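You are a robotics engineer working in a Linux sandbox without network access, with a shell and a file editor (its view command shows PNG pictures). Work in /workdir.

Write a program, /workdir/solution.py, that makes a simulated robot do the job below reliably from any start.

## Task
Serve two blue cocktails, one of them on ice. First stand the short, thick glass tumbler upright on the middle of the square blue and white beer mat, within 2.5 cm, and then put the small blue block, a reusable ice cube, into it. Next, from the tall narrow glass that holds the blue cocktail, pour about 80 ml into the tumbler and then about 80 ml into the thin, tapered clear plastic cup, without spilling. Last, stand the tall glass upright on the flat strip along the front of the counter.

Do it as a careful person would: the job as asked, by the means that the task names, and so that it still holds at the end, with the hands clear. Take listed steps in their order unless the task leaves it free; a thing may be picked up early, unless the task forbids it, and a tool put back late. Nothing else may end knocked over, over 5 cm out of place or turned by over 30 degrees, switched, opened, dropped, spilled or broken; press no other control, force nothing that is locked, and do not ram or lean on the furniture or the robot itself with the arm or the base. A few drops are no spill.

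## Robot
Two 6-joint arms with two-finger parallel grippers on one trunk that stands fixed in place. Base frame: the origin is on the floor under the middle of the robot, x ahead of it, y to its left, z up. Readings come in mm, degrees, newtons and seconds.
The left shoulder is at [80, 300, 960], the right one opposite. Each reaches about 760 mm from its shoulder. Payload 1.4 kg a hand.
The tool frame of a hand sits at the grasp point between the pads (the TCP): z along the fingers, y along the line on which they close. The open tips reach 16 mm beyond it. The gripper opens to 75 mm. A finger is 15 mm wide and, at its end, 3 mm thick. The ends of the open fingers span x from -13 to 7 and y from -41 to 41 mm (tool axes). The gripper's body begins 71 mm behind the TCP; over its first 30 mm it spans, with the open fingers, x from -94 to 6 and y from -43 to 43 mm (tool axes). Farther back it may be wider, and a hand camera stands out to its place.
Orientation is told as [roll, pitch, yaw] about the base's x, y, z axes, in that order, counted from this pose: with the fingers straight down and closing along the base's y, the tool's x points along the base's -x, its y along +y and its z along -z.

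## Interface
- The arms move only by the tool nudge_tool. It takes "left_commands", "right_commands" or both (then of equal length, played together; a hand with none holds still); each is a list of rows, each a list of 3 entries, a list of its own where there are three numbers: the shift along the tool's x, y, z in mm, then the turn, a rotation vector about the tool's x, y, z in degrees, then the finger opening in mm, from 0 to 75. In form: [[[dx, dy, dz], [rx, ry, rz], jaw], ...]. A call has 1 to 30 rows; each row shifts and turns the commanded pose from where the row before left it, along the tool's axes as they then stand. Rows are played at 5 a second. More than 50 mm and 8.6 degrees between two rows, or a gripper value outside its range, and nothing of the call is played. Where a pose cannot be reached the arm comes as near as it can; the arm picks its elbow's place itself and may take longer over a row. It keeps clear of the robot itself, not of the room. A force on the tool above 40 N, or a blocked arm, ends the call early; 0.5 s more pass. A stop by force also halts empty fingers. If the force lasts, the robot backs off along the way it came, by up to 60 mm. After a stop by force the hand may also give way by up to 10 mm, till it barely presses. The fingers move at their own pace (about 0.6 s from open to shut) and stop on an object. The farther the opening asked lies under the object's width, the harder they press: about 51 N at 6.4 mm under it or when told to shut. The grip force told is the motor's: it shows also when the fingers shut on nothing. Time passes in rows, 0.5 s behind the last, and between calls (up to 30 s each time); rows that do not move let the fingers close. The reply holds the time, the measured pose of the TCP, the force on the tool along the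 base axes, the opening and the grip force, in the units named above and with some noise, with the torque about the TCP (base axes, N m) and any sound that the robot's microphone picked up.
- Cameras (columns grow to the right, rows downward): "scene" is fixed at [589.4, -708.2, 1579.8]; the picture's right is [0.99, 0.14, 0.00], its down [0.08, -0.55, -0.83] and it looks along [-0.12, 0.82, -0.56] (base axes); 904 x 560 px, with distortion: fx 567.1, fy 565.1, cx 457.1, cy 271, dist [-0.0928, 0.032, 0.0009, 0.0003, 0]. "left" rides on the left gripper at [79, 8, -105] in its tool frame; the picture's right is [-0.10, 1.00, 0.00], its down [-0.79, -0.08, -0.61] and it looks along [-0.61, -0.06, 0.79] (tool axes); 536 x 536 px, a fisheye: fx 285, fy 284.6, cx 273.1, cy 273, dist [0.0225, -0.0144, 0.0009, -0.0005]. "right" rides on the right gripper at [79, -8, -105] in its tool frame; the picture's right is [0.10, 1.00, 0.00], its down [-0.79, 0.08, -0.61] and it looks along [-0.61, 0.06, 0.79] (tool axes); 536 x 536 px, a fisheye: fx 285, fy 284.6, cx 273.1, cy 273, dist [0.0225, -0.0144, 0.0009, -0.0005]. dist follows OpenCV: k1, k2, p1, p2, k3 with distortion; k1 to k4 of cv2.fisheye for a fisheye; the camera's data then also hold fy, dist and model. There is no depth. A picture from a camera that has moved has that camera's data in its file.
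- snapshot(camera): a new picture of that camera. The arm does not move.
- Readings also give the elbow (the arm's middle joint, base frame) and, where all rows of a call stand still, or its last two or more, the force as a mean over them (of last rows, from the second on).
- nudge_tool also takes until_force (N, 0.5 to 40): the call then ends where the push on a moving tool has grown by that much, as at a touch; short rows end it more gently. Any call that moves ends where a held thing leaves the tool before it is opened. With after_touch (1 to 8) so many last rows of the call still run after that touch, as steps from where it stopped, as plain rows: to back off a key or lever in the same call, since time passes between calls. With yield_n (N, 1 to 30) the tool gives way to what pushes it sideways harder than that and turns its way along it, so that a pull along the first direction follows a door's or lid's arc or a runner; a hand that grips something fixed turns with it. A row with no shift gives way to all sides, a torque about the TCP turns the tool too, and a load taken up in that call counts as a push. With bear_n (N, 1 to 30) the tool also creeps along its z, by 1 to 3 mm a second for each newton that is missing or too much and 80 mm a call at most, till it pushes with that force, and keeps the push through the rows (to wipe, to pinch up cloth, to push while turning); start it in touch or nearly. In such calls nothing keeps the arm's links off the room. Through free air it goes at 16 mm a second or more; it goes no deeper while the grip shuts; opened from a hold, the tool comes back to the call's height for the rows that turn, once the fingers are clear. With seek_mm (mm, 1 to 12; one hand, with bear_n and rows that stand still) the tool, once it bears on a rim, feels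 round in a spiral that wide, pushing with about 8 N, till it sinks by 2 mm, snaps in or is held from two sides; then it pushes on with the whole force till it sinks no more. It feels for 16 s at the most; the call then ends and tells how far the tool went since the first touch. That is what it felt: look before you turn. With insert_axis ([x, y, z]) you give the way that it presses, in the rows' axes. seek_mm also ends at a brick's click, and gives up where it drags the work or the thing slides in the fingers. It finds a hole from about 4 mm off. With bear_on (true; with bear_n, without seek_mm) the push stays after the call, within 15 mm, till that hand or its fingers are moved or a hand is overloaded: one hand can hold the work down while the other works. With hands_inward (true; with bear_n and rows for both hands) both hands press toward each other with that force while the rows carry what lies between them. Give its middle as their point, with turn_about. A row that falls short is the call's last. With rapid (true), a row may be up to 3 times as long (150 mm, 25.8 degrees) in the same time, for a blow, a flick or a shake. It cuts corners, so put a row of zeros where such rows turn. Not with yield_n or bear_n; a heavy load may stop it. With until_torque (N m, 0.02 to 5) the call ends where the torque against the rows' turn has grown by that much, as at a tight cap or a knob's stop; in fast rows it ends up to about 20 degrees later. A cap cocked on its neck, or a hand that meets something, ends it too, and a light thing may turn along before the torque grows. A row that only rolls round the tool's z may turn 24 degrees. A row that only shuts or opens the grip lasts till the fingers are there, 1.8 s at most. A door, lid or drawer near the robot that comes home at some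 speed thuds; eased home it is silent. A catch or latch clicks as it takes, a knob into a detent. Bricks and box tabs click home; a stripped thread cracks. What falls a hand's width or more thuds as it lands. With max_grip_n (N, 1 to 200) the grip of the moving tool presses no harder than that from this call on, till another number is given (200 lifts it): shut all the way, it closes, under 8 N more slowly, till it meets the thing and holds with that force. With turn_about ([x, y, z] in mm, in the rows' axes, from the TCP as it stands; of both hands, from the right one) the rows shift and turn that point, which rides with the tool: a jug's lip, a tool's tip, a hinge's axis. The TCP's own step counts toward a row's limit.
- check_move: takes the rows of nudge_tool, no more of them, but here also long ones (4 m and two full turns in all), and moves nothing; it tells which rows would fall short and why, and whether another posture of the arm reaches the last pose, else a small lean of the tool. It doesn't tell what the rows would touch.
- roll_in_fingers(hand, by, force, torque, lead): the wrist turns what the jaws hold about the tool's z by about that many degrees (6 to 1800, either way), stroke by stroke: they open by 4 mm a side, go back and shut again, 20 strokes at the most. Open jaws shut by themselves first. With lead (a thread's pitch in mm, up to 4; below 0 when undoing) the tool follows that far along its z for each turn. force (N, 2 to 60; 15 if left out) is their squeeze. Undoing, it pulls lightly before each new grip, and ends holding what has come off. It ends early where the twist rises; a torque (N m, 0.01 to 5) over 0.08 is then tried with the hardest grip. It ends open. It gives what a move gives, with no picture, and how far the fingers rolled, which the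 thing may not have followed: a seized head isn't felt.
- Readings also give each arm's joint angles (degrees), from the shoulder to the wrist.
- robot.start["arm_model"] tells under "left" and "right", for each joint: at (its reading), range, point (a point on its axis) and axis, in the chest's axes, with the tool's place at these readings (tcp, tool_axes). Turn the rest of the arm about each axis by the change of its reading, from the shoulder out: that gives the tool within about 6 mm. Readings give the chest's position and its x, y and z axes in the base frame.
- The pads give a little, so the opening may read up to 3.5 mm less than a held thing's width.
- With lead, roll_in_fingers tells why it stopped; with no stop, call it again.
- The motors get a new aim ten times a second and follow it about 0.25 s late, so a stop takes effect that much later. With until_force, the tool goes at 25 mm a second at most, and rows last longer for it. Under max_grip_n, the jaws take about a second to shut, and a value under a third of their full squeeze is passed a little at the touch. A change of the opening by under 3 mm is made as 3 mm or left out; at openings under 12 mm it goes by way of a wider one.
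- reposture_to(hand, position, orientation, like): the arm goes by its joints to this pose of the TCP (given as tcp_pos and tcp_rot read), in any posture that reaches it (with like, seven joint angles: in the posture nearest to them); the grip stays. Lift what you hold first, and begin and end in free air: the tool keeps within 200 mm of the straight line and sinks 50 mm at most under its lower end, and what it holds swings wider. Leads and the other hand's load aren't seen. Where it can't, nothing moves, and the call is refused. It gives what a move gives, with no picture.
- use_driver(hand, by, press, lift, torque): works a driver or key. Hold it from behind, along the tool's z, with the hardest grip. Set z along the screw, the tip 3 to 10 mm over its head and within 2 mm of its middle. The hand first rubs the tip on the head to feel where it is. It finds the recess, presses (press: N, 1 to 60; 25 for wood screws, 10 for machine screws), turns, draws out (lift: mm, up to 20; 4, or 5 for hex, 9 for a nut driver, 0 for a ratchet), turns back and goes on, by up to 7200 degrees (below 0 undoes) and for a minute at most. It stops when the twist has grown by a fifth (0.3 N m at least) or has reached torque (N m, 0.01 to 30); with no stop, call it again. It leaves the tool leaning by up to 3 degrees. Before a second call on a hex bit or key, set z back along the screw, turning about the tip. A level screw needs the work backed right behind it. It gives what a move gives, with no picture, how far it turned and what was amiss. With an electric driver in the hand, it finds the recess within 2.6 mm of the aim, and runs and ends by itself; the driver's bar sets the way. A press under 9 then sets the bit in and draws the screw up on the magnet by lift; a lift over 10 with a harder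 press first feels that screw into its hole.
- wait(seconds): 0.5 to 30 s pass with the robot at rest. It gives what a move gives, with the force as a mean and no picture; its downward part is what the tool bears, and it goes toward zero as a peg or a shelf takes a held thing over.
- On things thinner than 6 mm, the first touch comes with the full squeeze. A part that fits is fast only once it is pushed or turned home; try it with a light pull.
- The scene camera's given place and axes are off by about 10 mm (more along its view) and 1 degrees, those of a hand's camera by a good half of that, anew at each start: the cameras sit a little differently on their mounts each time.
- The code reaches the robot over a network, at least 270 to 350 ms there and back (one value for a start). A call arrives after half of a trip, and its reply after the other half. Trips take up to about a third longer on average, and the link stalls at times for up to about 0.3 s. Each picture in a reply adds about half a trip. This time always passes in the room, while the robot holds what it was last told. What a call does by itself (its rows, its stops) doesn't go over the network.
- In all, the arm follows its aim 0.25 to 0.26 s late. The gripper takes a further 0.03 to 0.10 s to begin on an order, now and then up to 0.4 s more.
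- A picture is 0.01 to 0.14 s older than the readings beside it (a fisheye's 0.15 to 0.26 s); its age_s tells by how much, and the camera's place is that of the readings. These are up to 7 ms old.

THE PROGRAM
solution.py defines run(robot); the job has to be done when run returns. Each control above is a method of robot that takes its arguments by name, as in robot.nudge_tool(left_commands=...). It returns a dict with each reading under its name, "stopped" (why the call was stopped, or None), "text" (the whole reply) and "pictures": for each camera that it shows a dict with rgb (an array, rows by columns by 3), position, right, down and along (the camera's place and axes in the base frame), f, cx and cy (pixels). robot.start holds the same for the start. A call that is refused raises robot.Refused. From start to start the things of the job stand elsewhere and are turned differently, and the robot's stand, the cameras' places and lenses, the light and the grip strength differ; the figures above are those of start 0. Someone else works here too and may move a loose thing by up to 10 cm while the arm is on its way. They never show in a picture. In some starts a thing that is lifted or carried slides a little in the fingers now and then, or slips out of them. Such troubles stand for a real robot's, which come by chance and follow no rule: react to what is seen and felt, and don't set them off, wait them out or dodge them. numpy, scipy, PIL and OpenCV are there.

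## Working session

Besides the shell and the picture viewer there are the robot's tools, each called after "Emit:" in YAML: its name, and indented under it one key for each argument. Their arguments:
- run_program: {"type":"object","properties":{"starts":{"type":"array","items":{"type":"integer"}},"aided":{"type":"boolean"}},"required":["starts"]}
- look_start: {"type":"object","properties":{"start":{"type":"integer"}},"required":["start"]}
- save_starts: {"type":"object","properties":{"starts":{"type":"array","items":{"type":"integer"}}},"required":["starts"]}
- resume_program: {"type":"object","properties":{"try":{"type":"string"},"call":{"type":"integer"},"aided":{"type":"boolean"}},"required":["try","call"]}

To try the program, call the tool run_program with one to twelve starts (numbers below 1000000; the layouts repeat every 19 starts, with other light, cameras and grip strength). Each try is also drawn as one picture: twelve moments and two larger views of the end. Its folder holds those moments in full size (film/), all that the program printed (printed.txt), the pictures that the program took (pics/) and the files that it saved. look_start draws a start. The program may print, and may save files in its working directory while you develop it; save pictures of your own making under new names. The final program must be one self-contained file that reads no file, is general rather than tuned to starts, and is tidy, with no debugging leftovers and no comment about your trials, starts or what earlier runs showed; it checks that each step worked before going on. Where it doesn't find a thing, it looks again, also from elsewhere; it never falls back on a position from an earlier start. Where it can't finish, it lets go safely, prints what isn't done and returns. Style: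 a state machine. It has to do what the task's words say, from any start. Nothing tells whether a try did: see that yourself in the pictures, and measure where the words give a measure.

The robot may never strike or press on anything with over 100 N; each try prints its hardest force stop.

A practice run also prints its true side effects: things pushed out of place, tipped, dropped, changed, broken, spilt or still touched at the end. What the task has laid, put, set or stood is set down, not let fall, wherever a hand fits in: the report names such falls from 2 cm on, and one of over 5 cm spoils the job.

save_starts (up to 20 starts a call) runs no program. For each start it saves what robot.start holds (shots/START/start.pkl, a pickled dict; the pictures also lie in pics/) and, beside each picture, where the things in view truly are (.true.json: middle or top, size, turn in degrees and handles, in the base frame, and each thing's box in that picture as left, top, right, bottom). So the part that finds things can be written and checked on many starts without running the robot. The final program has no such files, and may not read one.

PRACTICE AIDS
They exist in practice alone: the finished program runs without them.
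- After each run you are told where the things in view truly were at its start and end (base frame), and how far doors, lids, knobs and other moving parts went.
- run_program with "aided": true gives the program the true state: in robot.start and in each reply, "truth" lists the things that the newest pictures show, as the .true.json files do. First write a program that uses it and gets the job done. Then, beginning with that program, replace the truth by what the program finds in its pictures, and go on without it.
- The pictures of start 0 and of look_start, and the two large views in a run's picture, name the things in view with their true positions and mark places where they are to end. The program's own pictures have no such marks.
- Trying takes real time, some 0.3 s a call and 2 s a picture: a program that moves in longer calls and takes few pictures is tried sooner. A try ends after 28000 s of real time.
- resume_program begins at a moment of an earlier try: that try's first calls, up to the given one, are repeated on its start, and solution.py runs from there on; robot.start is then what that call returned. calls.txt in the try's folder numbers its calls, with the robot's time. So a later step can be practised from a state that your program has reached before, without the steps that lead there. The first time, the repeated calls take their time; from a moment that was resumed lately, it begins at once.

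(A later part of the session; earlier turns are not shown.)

View /tmp/a.png

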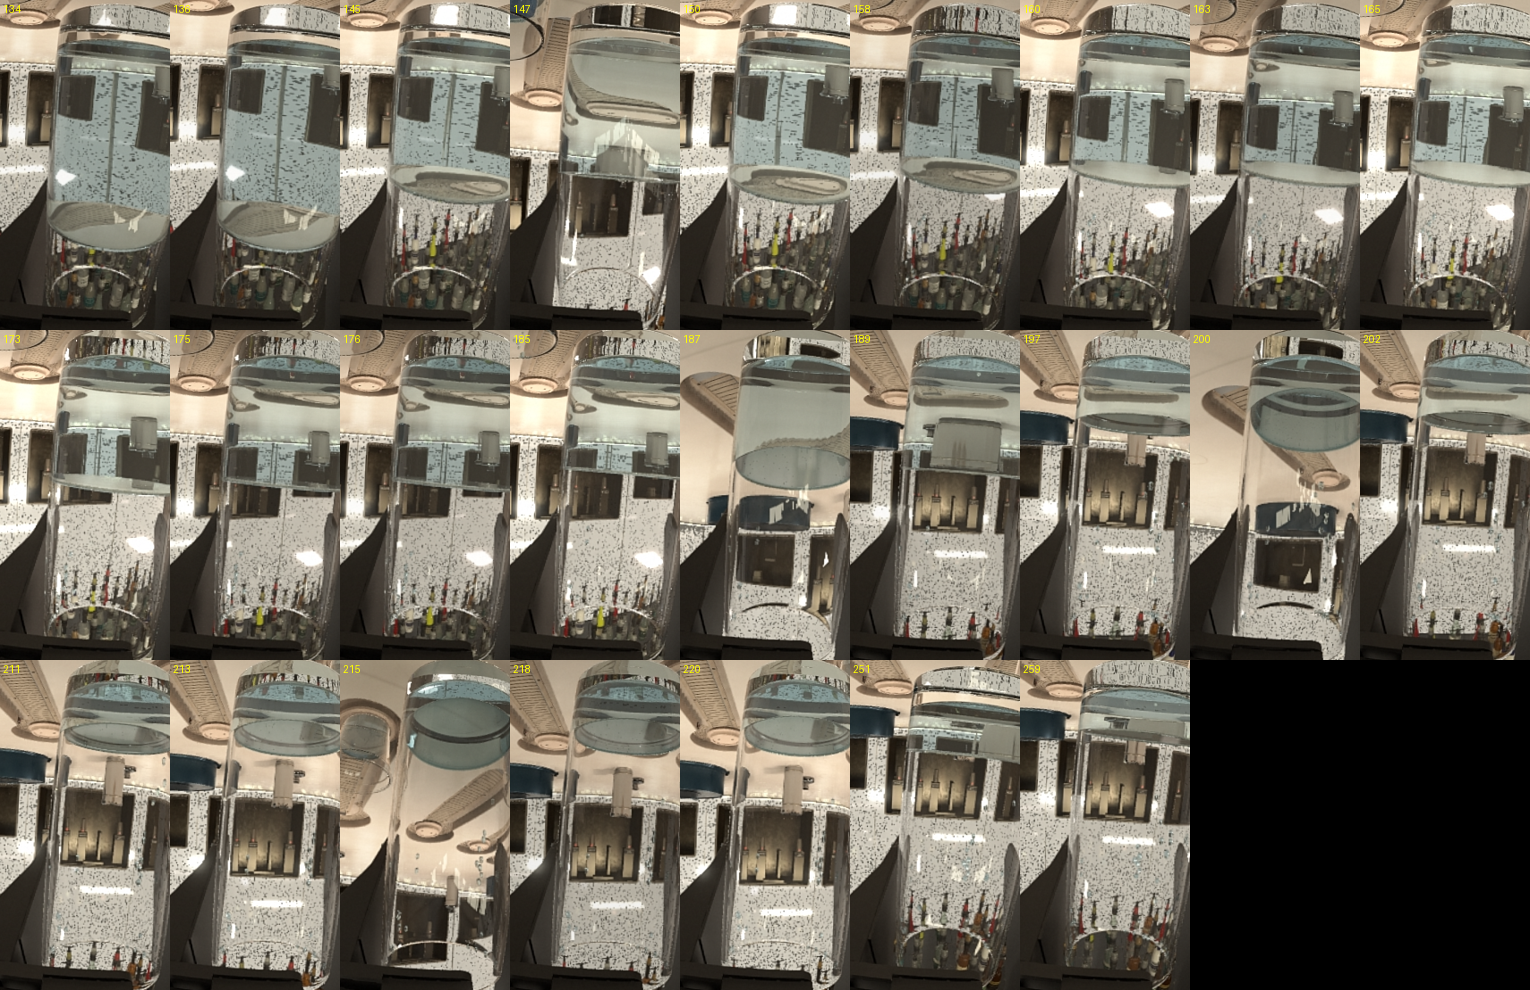

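```bash
cd /workdir && ls runs/015_start4016/pics | grep png | head -24 | tr '\n' ' '; sed -n 18,42p runs/015_start4016/calls.txt | tr '\n' ';'; python3 - <<'E'
from PIL import Image, ImageDraw
import glob,os
fs=[f for f in sorted(glob.glob('runs/015_start4016/pics/*.png')) if 18<=int(os.path.basename(f)[:3])<=60 and 'scene' not in f][:8]
im=Image.new('RGB',(4*380,2*380))
for i,f in enumerate(fs):
    a=Image.open(f).resize((380,380)); ImageDraw.Draw(a).text((3,3),os.path.basename(f),fill='yellow'); im.paste(a,(i%4*380,i//4*380))
im.save('/tmp/a.png')
E
```

```text
000_left.png 000_right.png 000_scene.png 002_left.png 005_right.png 006_scene.png 008_right.png 012_left.png 015_left.png 017_left.png 020_left.png 024_right.png 025_right.png 028_right.png 030_scene.png 035_left.png 038_left.png 047_scene.png 049_left.png 053_left.png 056_left.png 063_left.png 068_left.png 070_left.png 18 39.4 s nudge_tool;19 39.7 s snapshot;20 42.0 s snapshot;21 46.7 s nudge_tool;22 47.0 s snapshot;23 51.0 s snapshot;24 55.5 s nudge_tool;25 56.7 s nudge_tool;26 59.9 s nudge_tool;27 60.2 s snapshot;28 62.3 s nudge_tool;29 62.6 s snapshot;30 65.6 s nudge_tool;31 67.2 s nudge_tool;32 68.4 s nudge_tool;33 69.6 s nudge_tool;34 72.2 s nudge_tool;35 73.5 s wait;36 73.8 s snapshot;37 75.6 s nudge_tool;38 75.9 s snapshot;39 77.8 s nudge_tool;40 79.8 s nudge_tool;41 80.1 s snapshot;42 82.3 s nudge_tool;
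```

View /tmp/a.png

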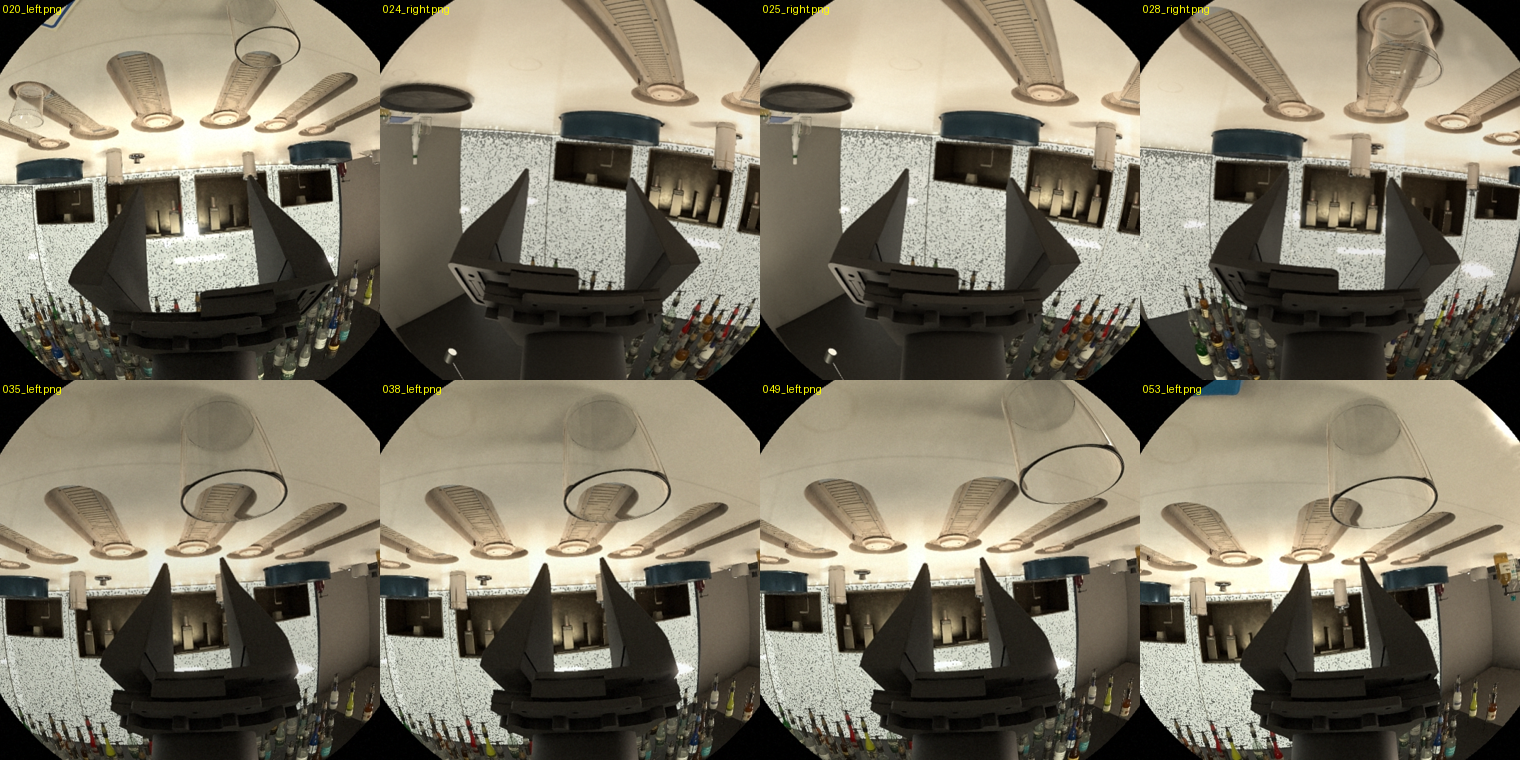

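```bash
cd /workdir && cat > dev/ends.py <<'E'
"""ends.py RUNS...: the last scene picture around the drinks"""
import sys,glob,json,re,os,numpy as np
sys.path.insert(0,'/workdir')
from PIL import Image, ImageDraw
import importlib.util
sp=importlib.util.spec_from_file_location('s','/workdir/solution.py'); m=importlib.util.module_from_spec(sp); sys.dont_write_bytecode=True; sp.loader.exec_module(m)
runs=sys.argv[1:]; W,H=384,330; im=Image.new('RGB',(4*W,(len(runs)+3)//4*H))
for i,r in enumerate(runs):
    f=sorted(glob.glob(r+'/pics/*scene.png'))[-1]; a=Image.open(f).convert('RGB'); j=json.load(open(f[:-4]+'.json')); j['rgb']=np.array(a); v=m.View(j)
    sights=[(s,m.find(v,s,m.WORK_AREA,(0,),40)) for s in (m.TUMBLER,)]
    t=sights[0][1][0].place[:3]
    px=v.project(np.array([t+[0,0,40],[700,t[1]-120,930]])); c=px.mean(0)
    w=130; b=a.crop((int(c[0]-w),int(c[1]-w*H/W),int(c[0]+w),int(c[1]+w*H/W))).resize((W,H),Image.LANCZOS); ImageDraw.Draw(b).text((3,3),r[-4:],fill='red'); im.paste(b,(i%4*W,i//4*H))
im.save('/tmp/a.png')
E
python3 dev/ends.py runs/015_start*
```

```text
(no output)
```

View /tmp/a.png

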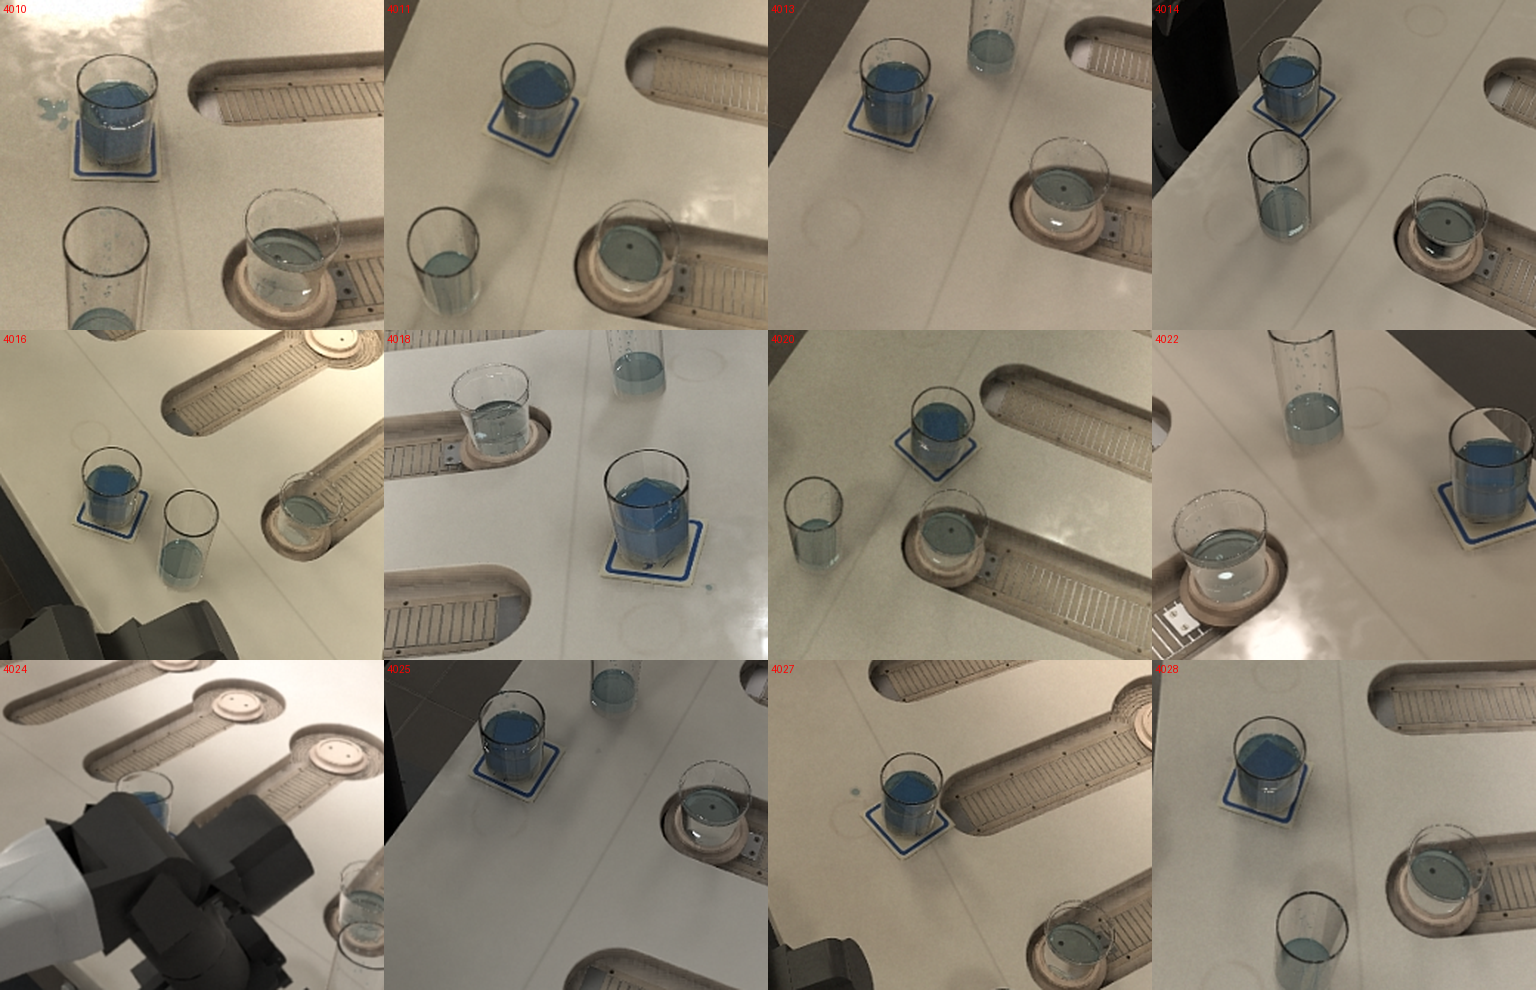

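```bash
cd /workdir && cat > dev/replay.py <<'E'
"""replay.py RUN: seats and volumes from the right hand's pictures of a clean run"""
import sys,glob,json,os,pickle,numpy as np
sys.dont_write_bytecode=True
from PIL import Image
import importlib.util
sp=importlib.util.spec_from_file_location('s','/workdir/solution.py'); m=importlib.util.module_from_spec(sp); sp.loader.exec_module(m)
np.set_printoptions(precision=1,suppress=True,linewidth=200)
run=sys.argv[1]
def pic(f):
    j=json.load(open(f[:-4]+'.json')); j['rgb']=np.array(Image.open(f).convert('RGB')); return j
fs=sorted(glob.glob(run+'/pics/*right.png'))
j0=pic(fs[0]); print({k:v for k,v in j0.items() if k!='rgb'}) if len(sys.argv)>3 else 0
along=np.array([[0.10,1.0,0.0],[-0.79,0.08,-0.61],[-0.61,0.06,0.79]]).T; u,_,vt=np.linalg.svd(along); A0=u@vt; p0=np.array([79,-8,-105.])
v=m.View(pic(fs[1])); v.position,v.axes=p0,A0
sh,tw,sc=m.find_mount(v,75.); p1,A1=p0+sh,A0@tw; print('mount',sc,sh)
ax=m.attitude(0,75.); load=m.Load('glass',(-88*m.UP)@ax,ax.T,75.); fresh=load
for f in fs:
    n=int(os.path.basename(f)[:3])
    if n<int(sys.argv[2]): continue
    v=m.View(pic(f)); tool=v.axes@A0.T; v.position,v.axes=p1,A1
    l,s=m.seat_of_glass(v,load)
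    if s<.6:
        l2,s2=m.seat_of_glass(v,fresh)
        if s2>s: l,s=l2,s2
    if s<.53: continue
    load=l; t=l.tilt(tool)
    vol=m.CloseUp(v).volume(l,m.UP@tool,(20,260),None) if t<9 else (0,0)
    print(n,'seat %.2f'%s,'grip %.1f'%(-l.foot@l.axes[:,2]),'lean',l.lean()[:2],'tilt %.0f'%t,'V %.0f (%.2f)'%vol)
E
python3 dev/replay.py runs/015_start4010 128
```

```text
mount 0.984375 [ 2.6 -6.6  2.6]
128 seat 0.93 grip 86.3 lean [-0.2 -0.9] tilt 3 V 195 (0.72)
132 seat 0.89 grip 86.7 lean [-0.2 -0.5] tilt 17 V 0 (0.00)
134 seat 0.94 grip 86.8 lean [-0.1 -0.4] tilt 4 V 197 (0.70)
136 seat 0.95 grip 86.7 lean [-0.1 -0.2] tilt 4 V 198 (0.76)
145 seat 0.94 grip 87.3 lean [-0.1 -0.1] tilt 4 V 143 (0.60)
147 seat 0.91 grip 87.6 lean [-0.1 -0. ] tilt 17 V 0 (0.00)
150 seat 0.91 grip 87.4 lean [-0.1  0.1] tilt 4 V 143 (0.66)
158 seat 0.93 grip 87.6 lean [-0.   5.4] tilt 8 V 137 (0.61)
160 seat 0.95 grip 87.5 lean [-0.1  5.6] tilt 4 V 134 (0.67)
163 seat 0.92 grip 87.4 lean [-0.   5.8] tilt 3 V 134 (0.68)
165 seat 0.95 grip 87.3 lean [-0.   5.7] tilt 4 V 135 (0.66)
173 seat 0.84 grip 91.0 lean [0.3 9.6] tilt 7 V 125 (0.74)
175 seat 0.78 grip 90.9 lean [0.2 9.4] tilt 3 V 126 (0.73)
176 seat 0.79 grip 90.9 lean [0.2 9.2] tilt 3 V 126 (0.72)
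185 seat 0.79 grip 90.9 lean [0.2 9.1] tilt 3 V 113 (0.88)
187 seat 0.86 grip 91.3 lean [0.2 8.9] tilt 18 V 0 (0.00)
189 seat 0.78 grip 91.1 lean [0.3 8.8] tilt 2 V 112 (0.97)
197 seat 0.80 grip 91.1 lean [0.2 8.8] tilt 3 V 58 (0.74)
200 seat 0.88 grip 91.4 lean [0.2 8.7] tilt 18 V 0 (0.00)
202 seat 0.85 grip 91.9 lean [-0.4 11.7] tilt 6 V 57 (0.69)
211 seat 0.83 grip 94.4 lean [ 0.8 15.3] tilt 7 V 111 (0.53)
213 seat 0.82 grip 94.2 lean [ 0.7 15.2] tilt 3 V 121 (0.62)
215 seat 0.80 grip 94.6 lean [ 0.8 15.3] tilt 18 V 0 (0.00)
218 seat 0.77 grip 94.6 lean [ 0.7 15.7] tilt 3 V 128 (0.62)
220 seat 0.77 grip 94.7 lean [ 0.7 15.8] tilt 1 V 133 (0.58)
223 seat 0.81 grip 94.7 lean [ 0.7 15.9] tilt 3 V 154 (0.60)
245 seat 0.93 grip 86.3 lean [-0.4  0.4] tilt 5 V 43 (0.87)
249 seat 0.87 grip 86.2 lean [-0.5  0.1] tilt 17 V 0 (0.00)
251 seat 0.95 grip 86.3 lean [-0.6  0. ] tilt 4 V 45 (0.94)
259 seat 0.92 grip 90.1 lean [-0.1  4.6] tilt 8 V 30 (0.86)
262 seat 0.88 grip 90.5 lean [-0.1  4.6] tilt 2 V 32 (0.62)
```

```bash
cd /workdir && python3 - <<'E'
from PIL import Image, ImageDraw
fs=['film/06_192s.png','film/07_245s.png','film/08_347s.png','film/09_419s.png','pics/221_scene.png','pics/271_scene.png']
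im=Image.new('RGB',(3*480,2*400))
for i,f in enumerate(fs):
    a=Image.open('runs/015_start4010/'+f).convert('RGB'); w,h=a.size; k=w/904
    a=a.crop(tuple(int(k*x) for x in (390,280,570,430))).resize((480,400),Image.LANCZOS); ImageDraw.Draw(a).text((3,3),f,fill='red'); im.paste(a,(i%3*480,i//3*400))
im.save('/tmp/a.png')
E
```

```text
(no output)
```

View /tmp/a.png

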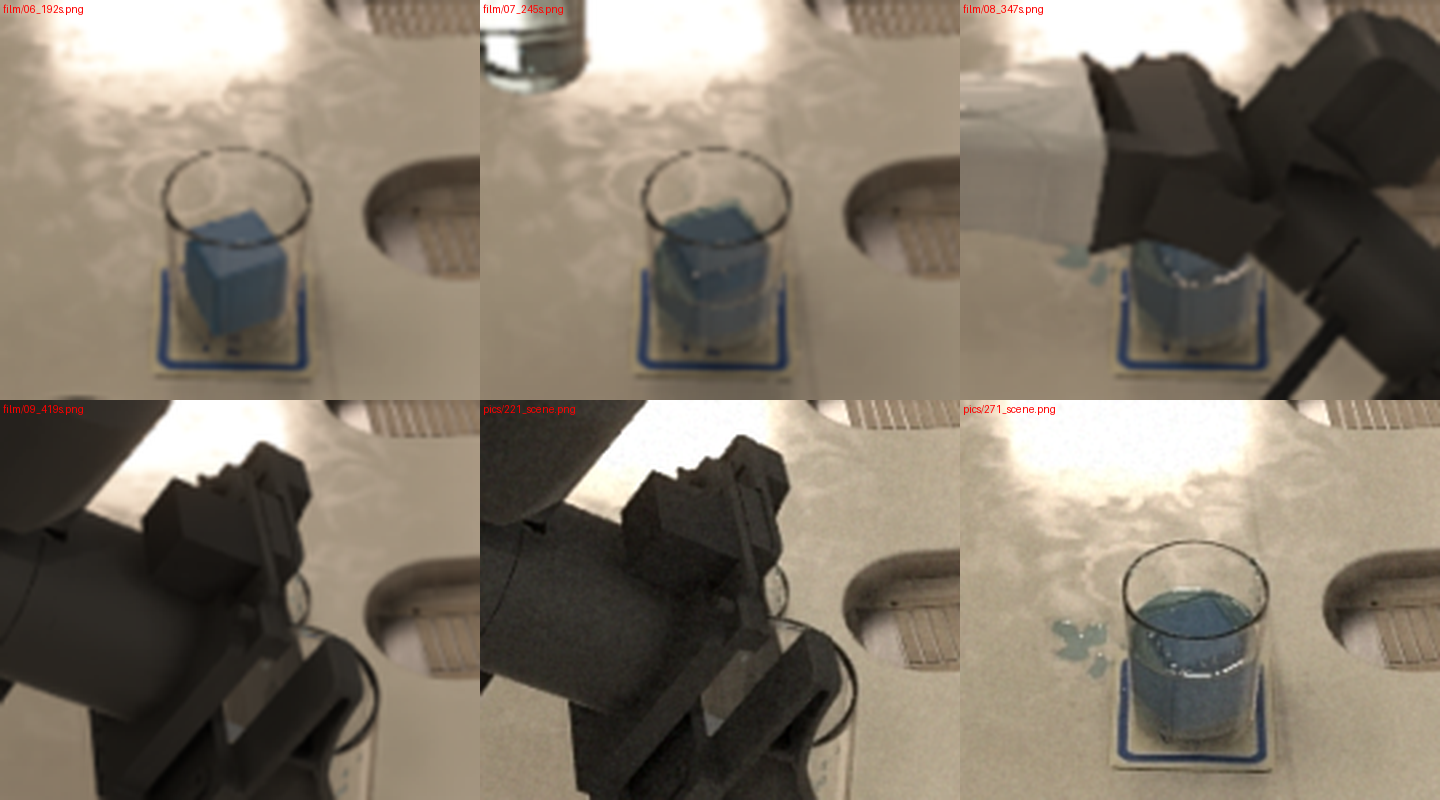

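```bash
cd /workdir && cat > dev/replay2.py <<'E'
"""replay2.py RUNS: volumes after each pour, from the right hand's pictures of clean runs"""
import sys,glob,json,os,pickle,numpy as np
sys.dont_write_bytecode=True
from PIL import Image
import importlib.util
sp=importlib.util.spec_from_file_location('s','/workdir/solution.py'); m=importlib.util.module_from_spec(sp); sp.loader.exec_module(m)
def pic(f):
    j=json.load(open(f[:-4]+'.json')); j['rgb']=np.array(Image.open(f).convert('RGB')); return j
along=np.array([[0.10,1.0,0.0],[-0.79,0.08,-0.61],[-0.61,0.06,0.79]]).T; u,_,vt=np.linalg.svd(along); A0=u@vt; p0=np.array([79,-8,-105.])
for run in sys.argv[1:]:
    calls=[l.split() for l in open(run+'/calls.txt')]
    snaps=[i for i,c in enumerate(calls) if c[-1]=='snapshot']
    allf=[f for f in sorted(glob.glob(run+'/pics/*.png')) if not os.path.basename(f).startswith('000')]
    assert len(allf)==len(snaps),(len(allf),len(snaps))
    v=m.View(pic(allf[1])); v.position,v.axes=p0,A0
    sh,tw,sc=m.find_mount(v,75.); p1,A1=p0+sh,A0@tw
    ax=m.attitude(0,75.); fresh=load=m.Load('glass',(-88*m.UP)@ax,ax.T,75.); out=[]; V=None
    def read(k,bounds):
        global load
        v=m.View(pic(allf[k])); tool=v.axes@A0.T; v.position,v.axes=p1,A1
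        l,s=max((m.seat_of_glass(v,x) for x in (load,fresh)),key=lambda r:r[1])
        if s<.6 or 'right' not in allf[k]: return None
        load=l; return m.CloseUp(v).volume(l,m.UP@tool,bounds,None)[0],l.lean()[1],-l.foot@l.axes[:,2]
    for i,c in enumerate(calls):
        if c[-1]=='wait' and float(c[1])-float(calls[i-1][1])>2:
            k=int(np.searchsorted(snaps,i)); a=read(k-1,(120,260) if V is None else (V-12,V+12))
            if not a: continue
            b=read(k,(max(a[0]-75,20),a[0]+4))
            if not b: continue
            V=b[0]; out.append('%.0f-%.0f=%.0f%s'%(a[0],b[0],a[0]-b[0],'' if abs(a[1]-b[1])<1 and abs(a[2]-b[2])<1.5 else ' (piv %.1f sl %.0f)'%(b[1]-a[1],b[2]-a[2])))
    print(run[-4:],' | '.join(out),flush=True)
E
(python3 dev/replay2.py runs/015_start401* > /tmp/f1.txt 2>&1 & python3 dev/replay2.py runs/015_start402* > /tmp/f2.txt 2>&1; wait); cat /tmp/f1.txt /tmp/f2.txt
```

```text
4010 199-143=56 | 143-136=6 (piv 4.7 sl 0) | 134-125=10 (piv 4.1 sl 4) | 125-112=13 | 120-60=60 | 57-42=15 (piv 3.8 sl 3) | 45-30=15 (piv 4.9 sl 4)
4011 198-136=61 | 136-114=22 | 115-71=44 | 72-42=30
4013 198-136=62 | 126-120=6 (piv 1.2 sl 2) | 123-78=45 | 78-46=32 (piv 2.0 sl 2)
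4014 196-154=42 | 154-124=30 | 124-120=4 | 119-61=58 | 61-43=18
4016 207-150=57 | 150-131=20 | 133-80=53 | 80-57=23
4018 198-141=57 (piv 1.8 sl 2) | 139-123=16 | 122-77=45 (piv -5.3 sl 4) | 77-52=25
4020 206-152=53 | 153-126=27 | 126-68=59 | 63-51=12
4022 200-152=48 | 152-130=22 | 129-69=61 (piv 2.6 sl 1) | 69-53=16
4024 201-145=56 | 145-124=21 | 120-66=54 | 66-45=21
4025 199-143=56 | 142-122=20 | 124-71=52 | 71-48=23 | 52-50=1
4027 192-132=60 | 132-116=16 | 117-69=49 (piv 2.8 sl 1) | 74-53=20
4028 193-143=51 | 143-106=37 | 106-56=50 | 57-30=27
```

```bash
cd /workdir && python3 - <<'E'
p='src/k_job.py'; s=open(p).read()
assert "(28 if served < 25 else 2)" in s
s=s.replace("(28 if served < 25 else 2)","(28 if served < 25 else 0)")
open(p,'w').write(s)
E
cat src/*.py > solution.py; cd dev; timeout 200 python3 fake.py 0 3 6 | grep -v "look\|Poured" | cut -c1-160; python3 -c "print([(s,s%19) for s in (5000,5002,5003,5005,5007,5009,5011,5012,5014,5015,5017,5018)])"
```

```text
3 t 212 pics 33 cpu 2.9 ['tumbler:r48', 'cube:r44', 'fall 24', 'glass:r75'] setbacks 0 {'tumbler': 78, 'cup': 80} 
6 t 233 pics 32 cpu 3.0 ['tumbler:l60', 'cube:r56', 'fall 30', 'glass:r75'] setbacks 0 {'tumbler': 78, 'cup': 80} 
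[(5000, 3), (5002, 5), (5003, 6), (5005, 8), (5007, 10), (5009, 12), (5011, 14), (5012, 15), (5014, 17), (5015, 18), (5017, 1), (5018, 2)]
```

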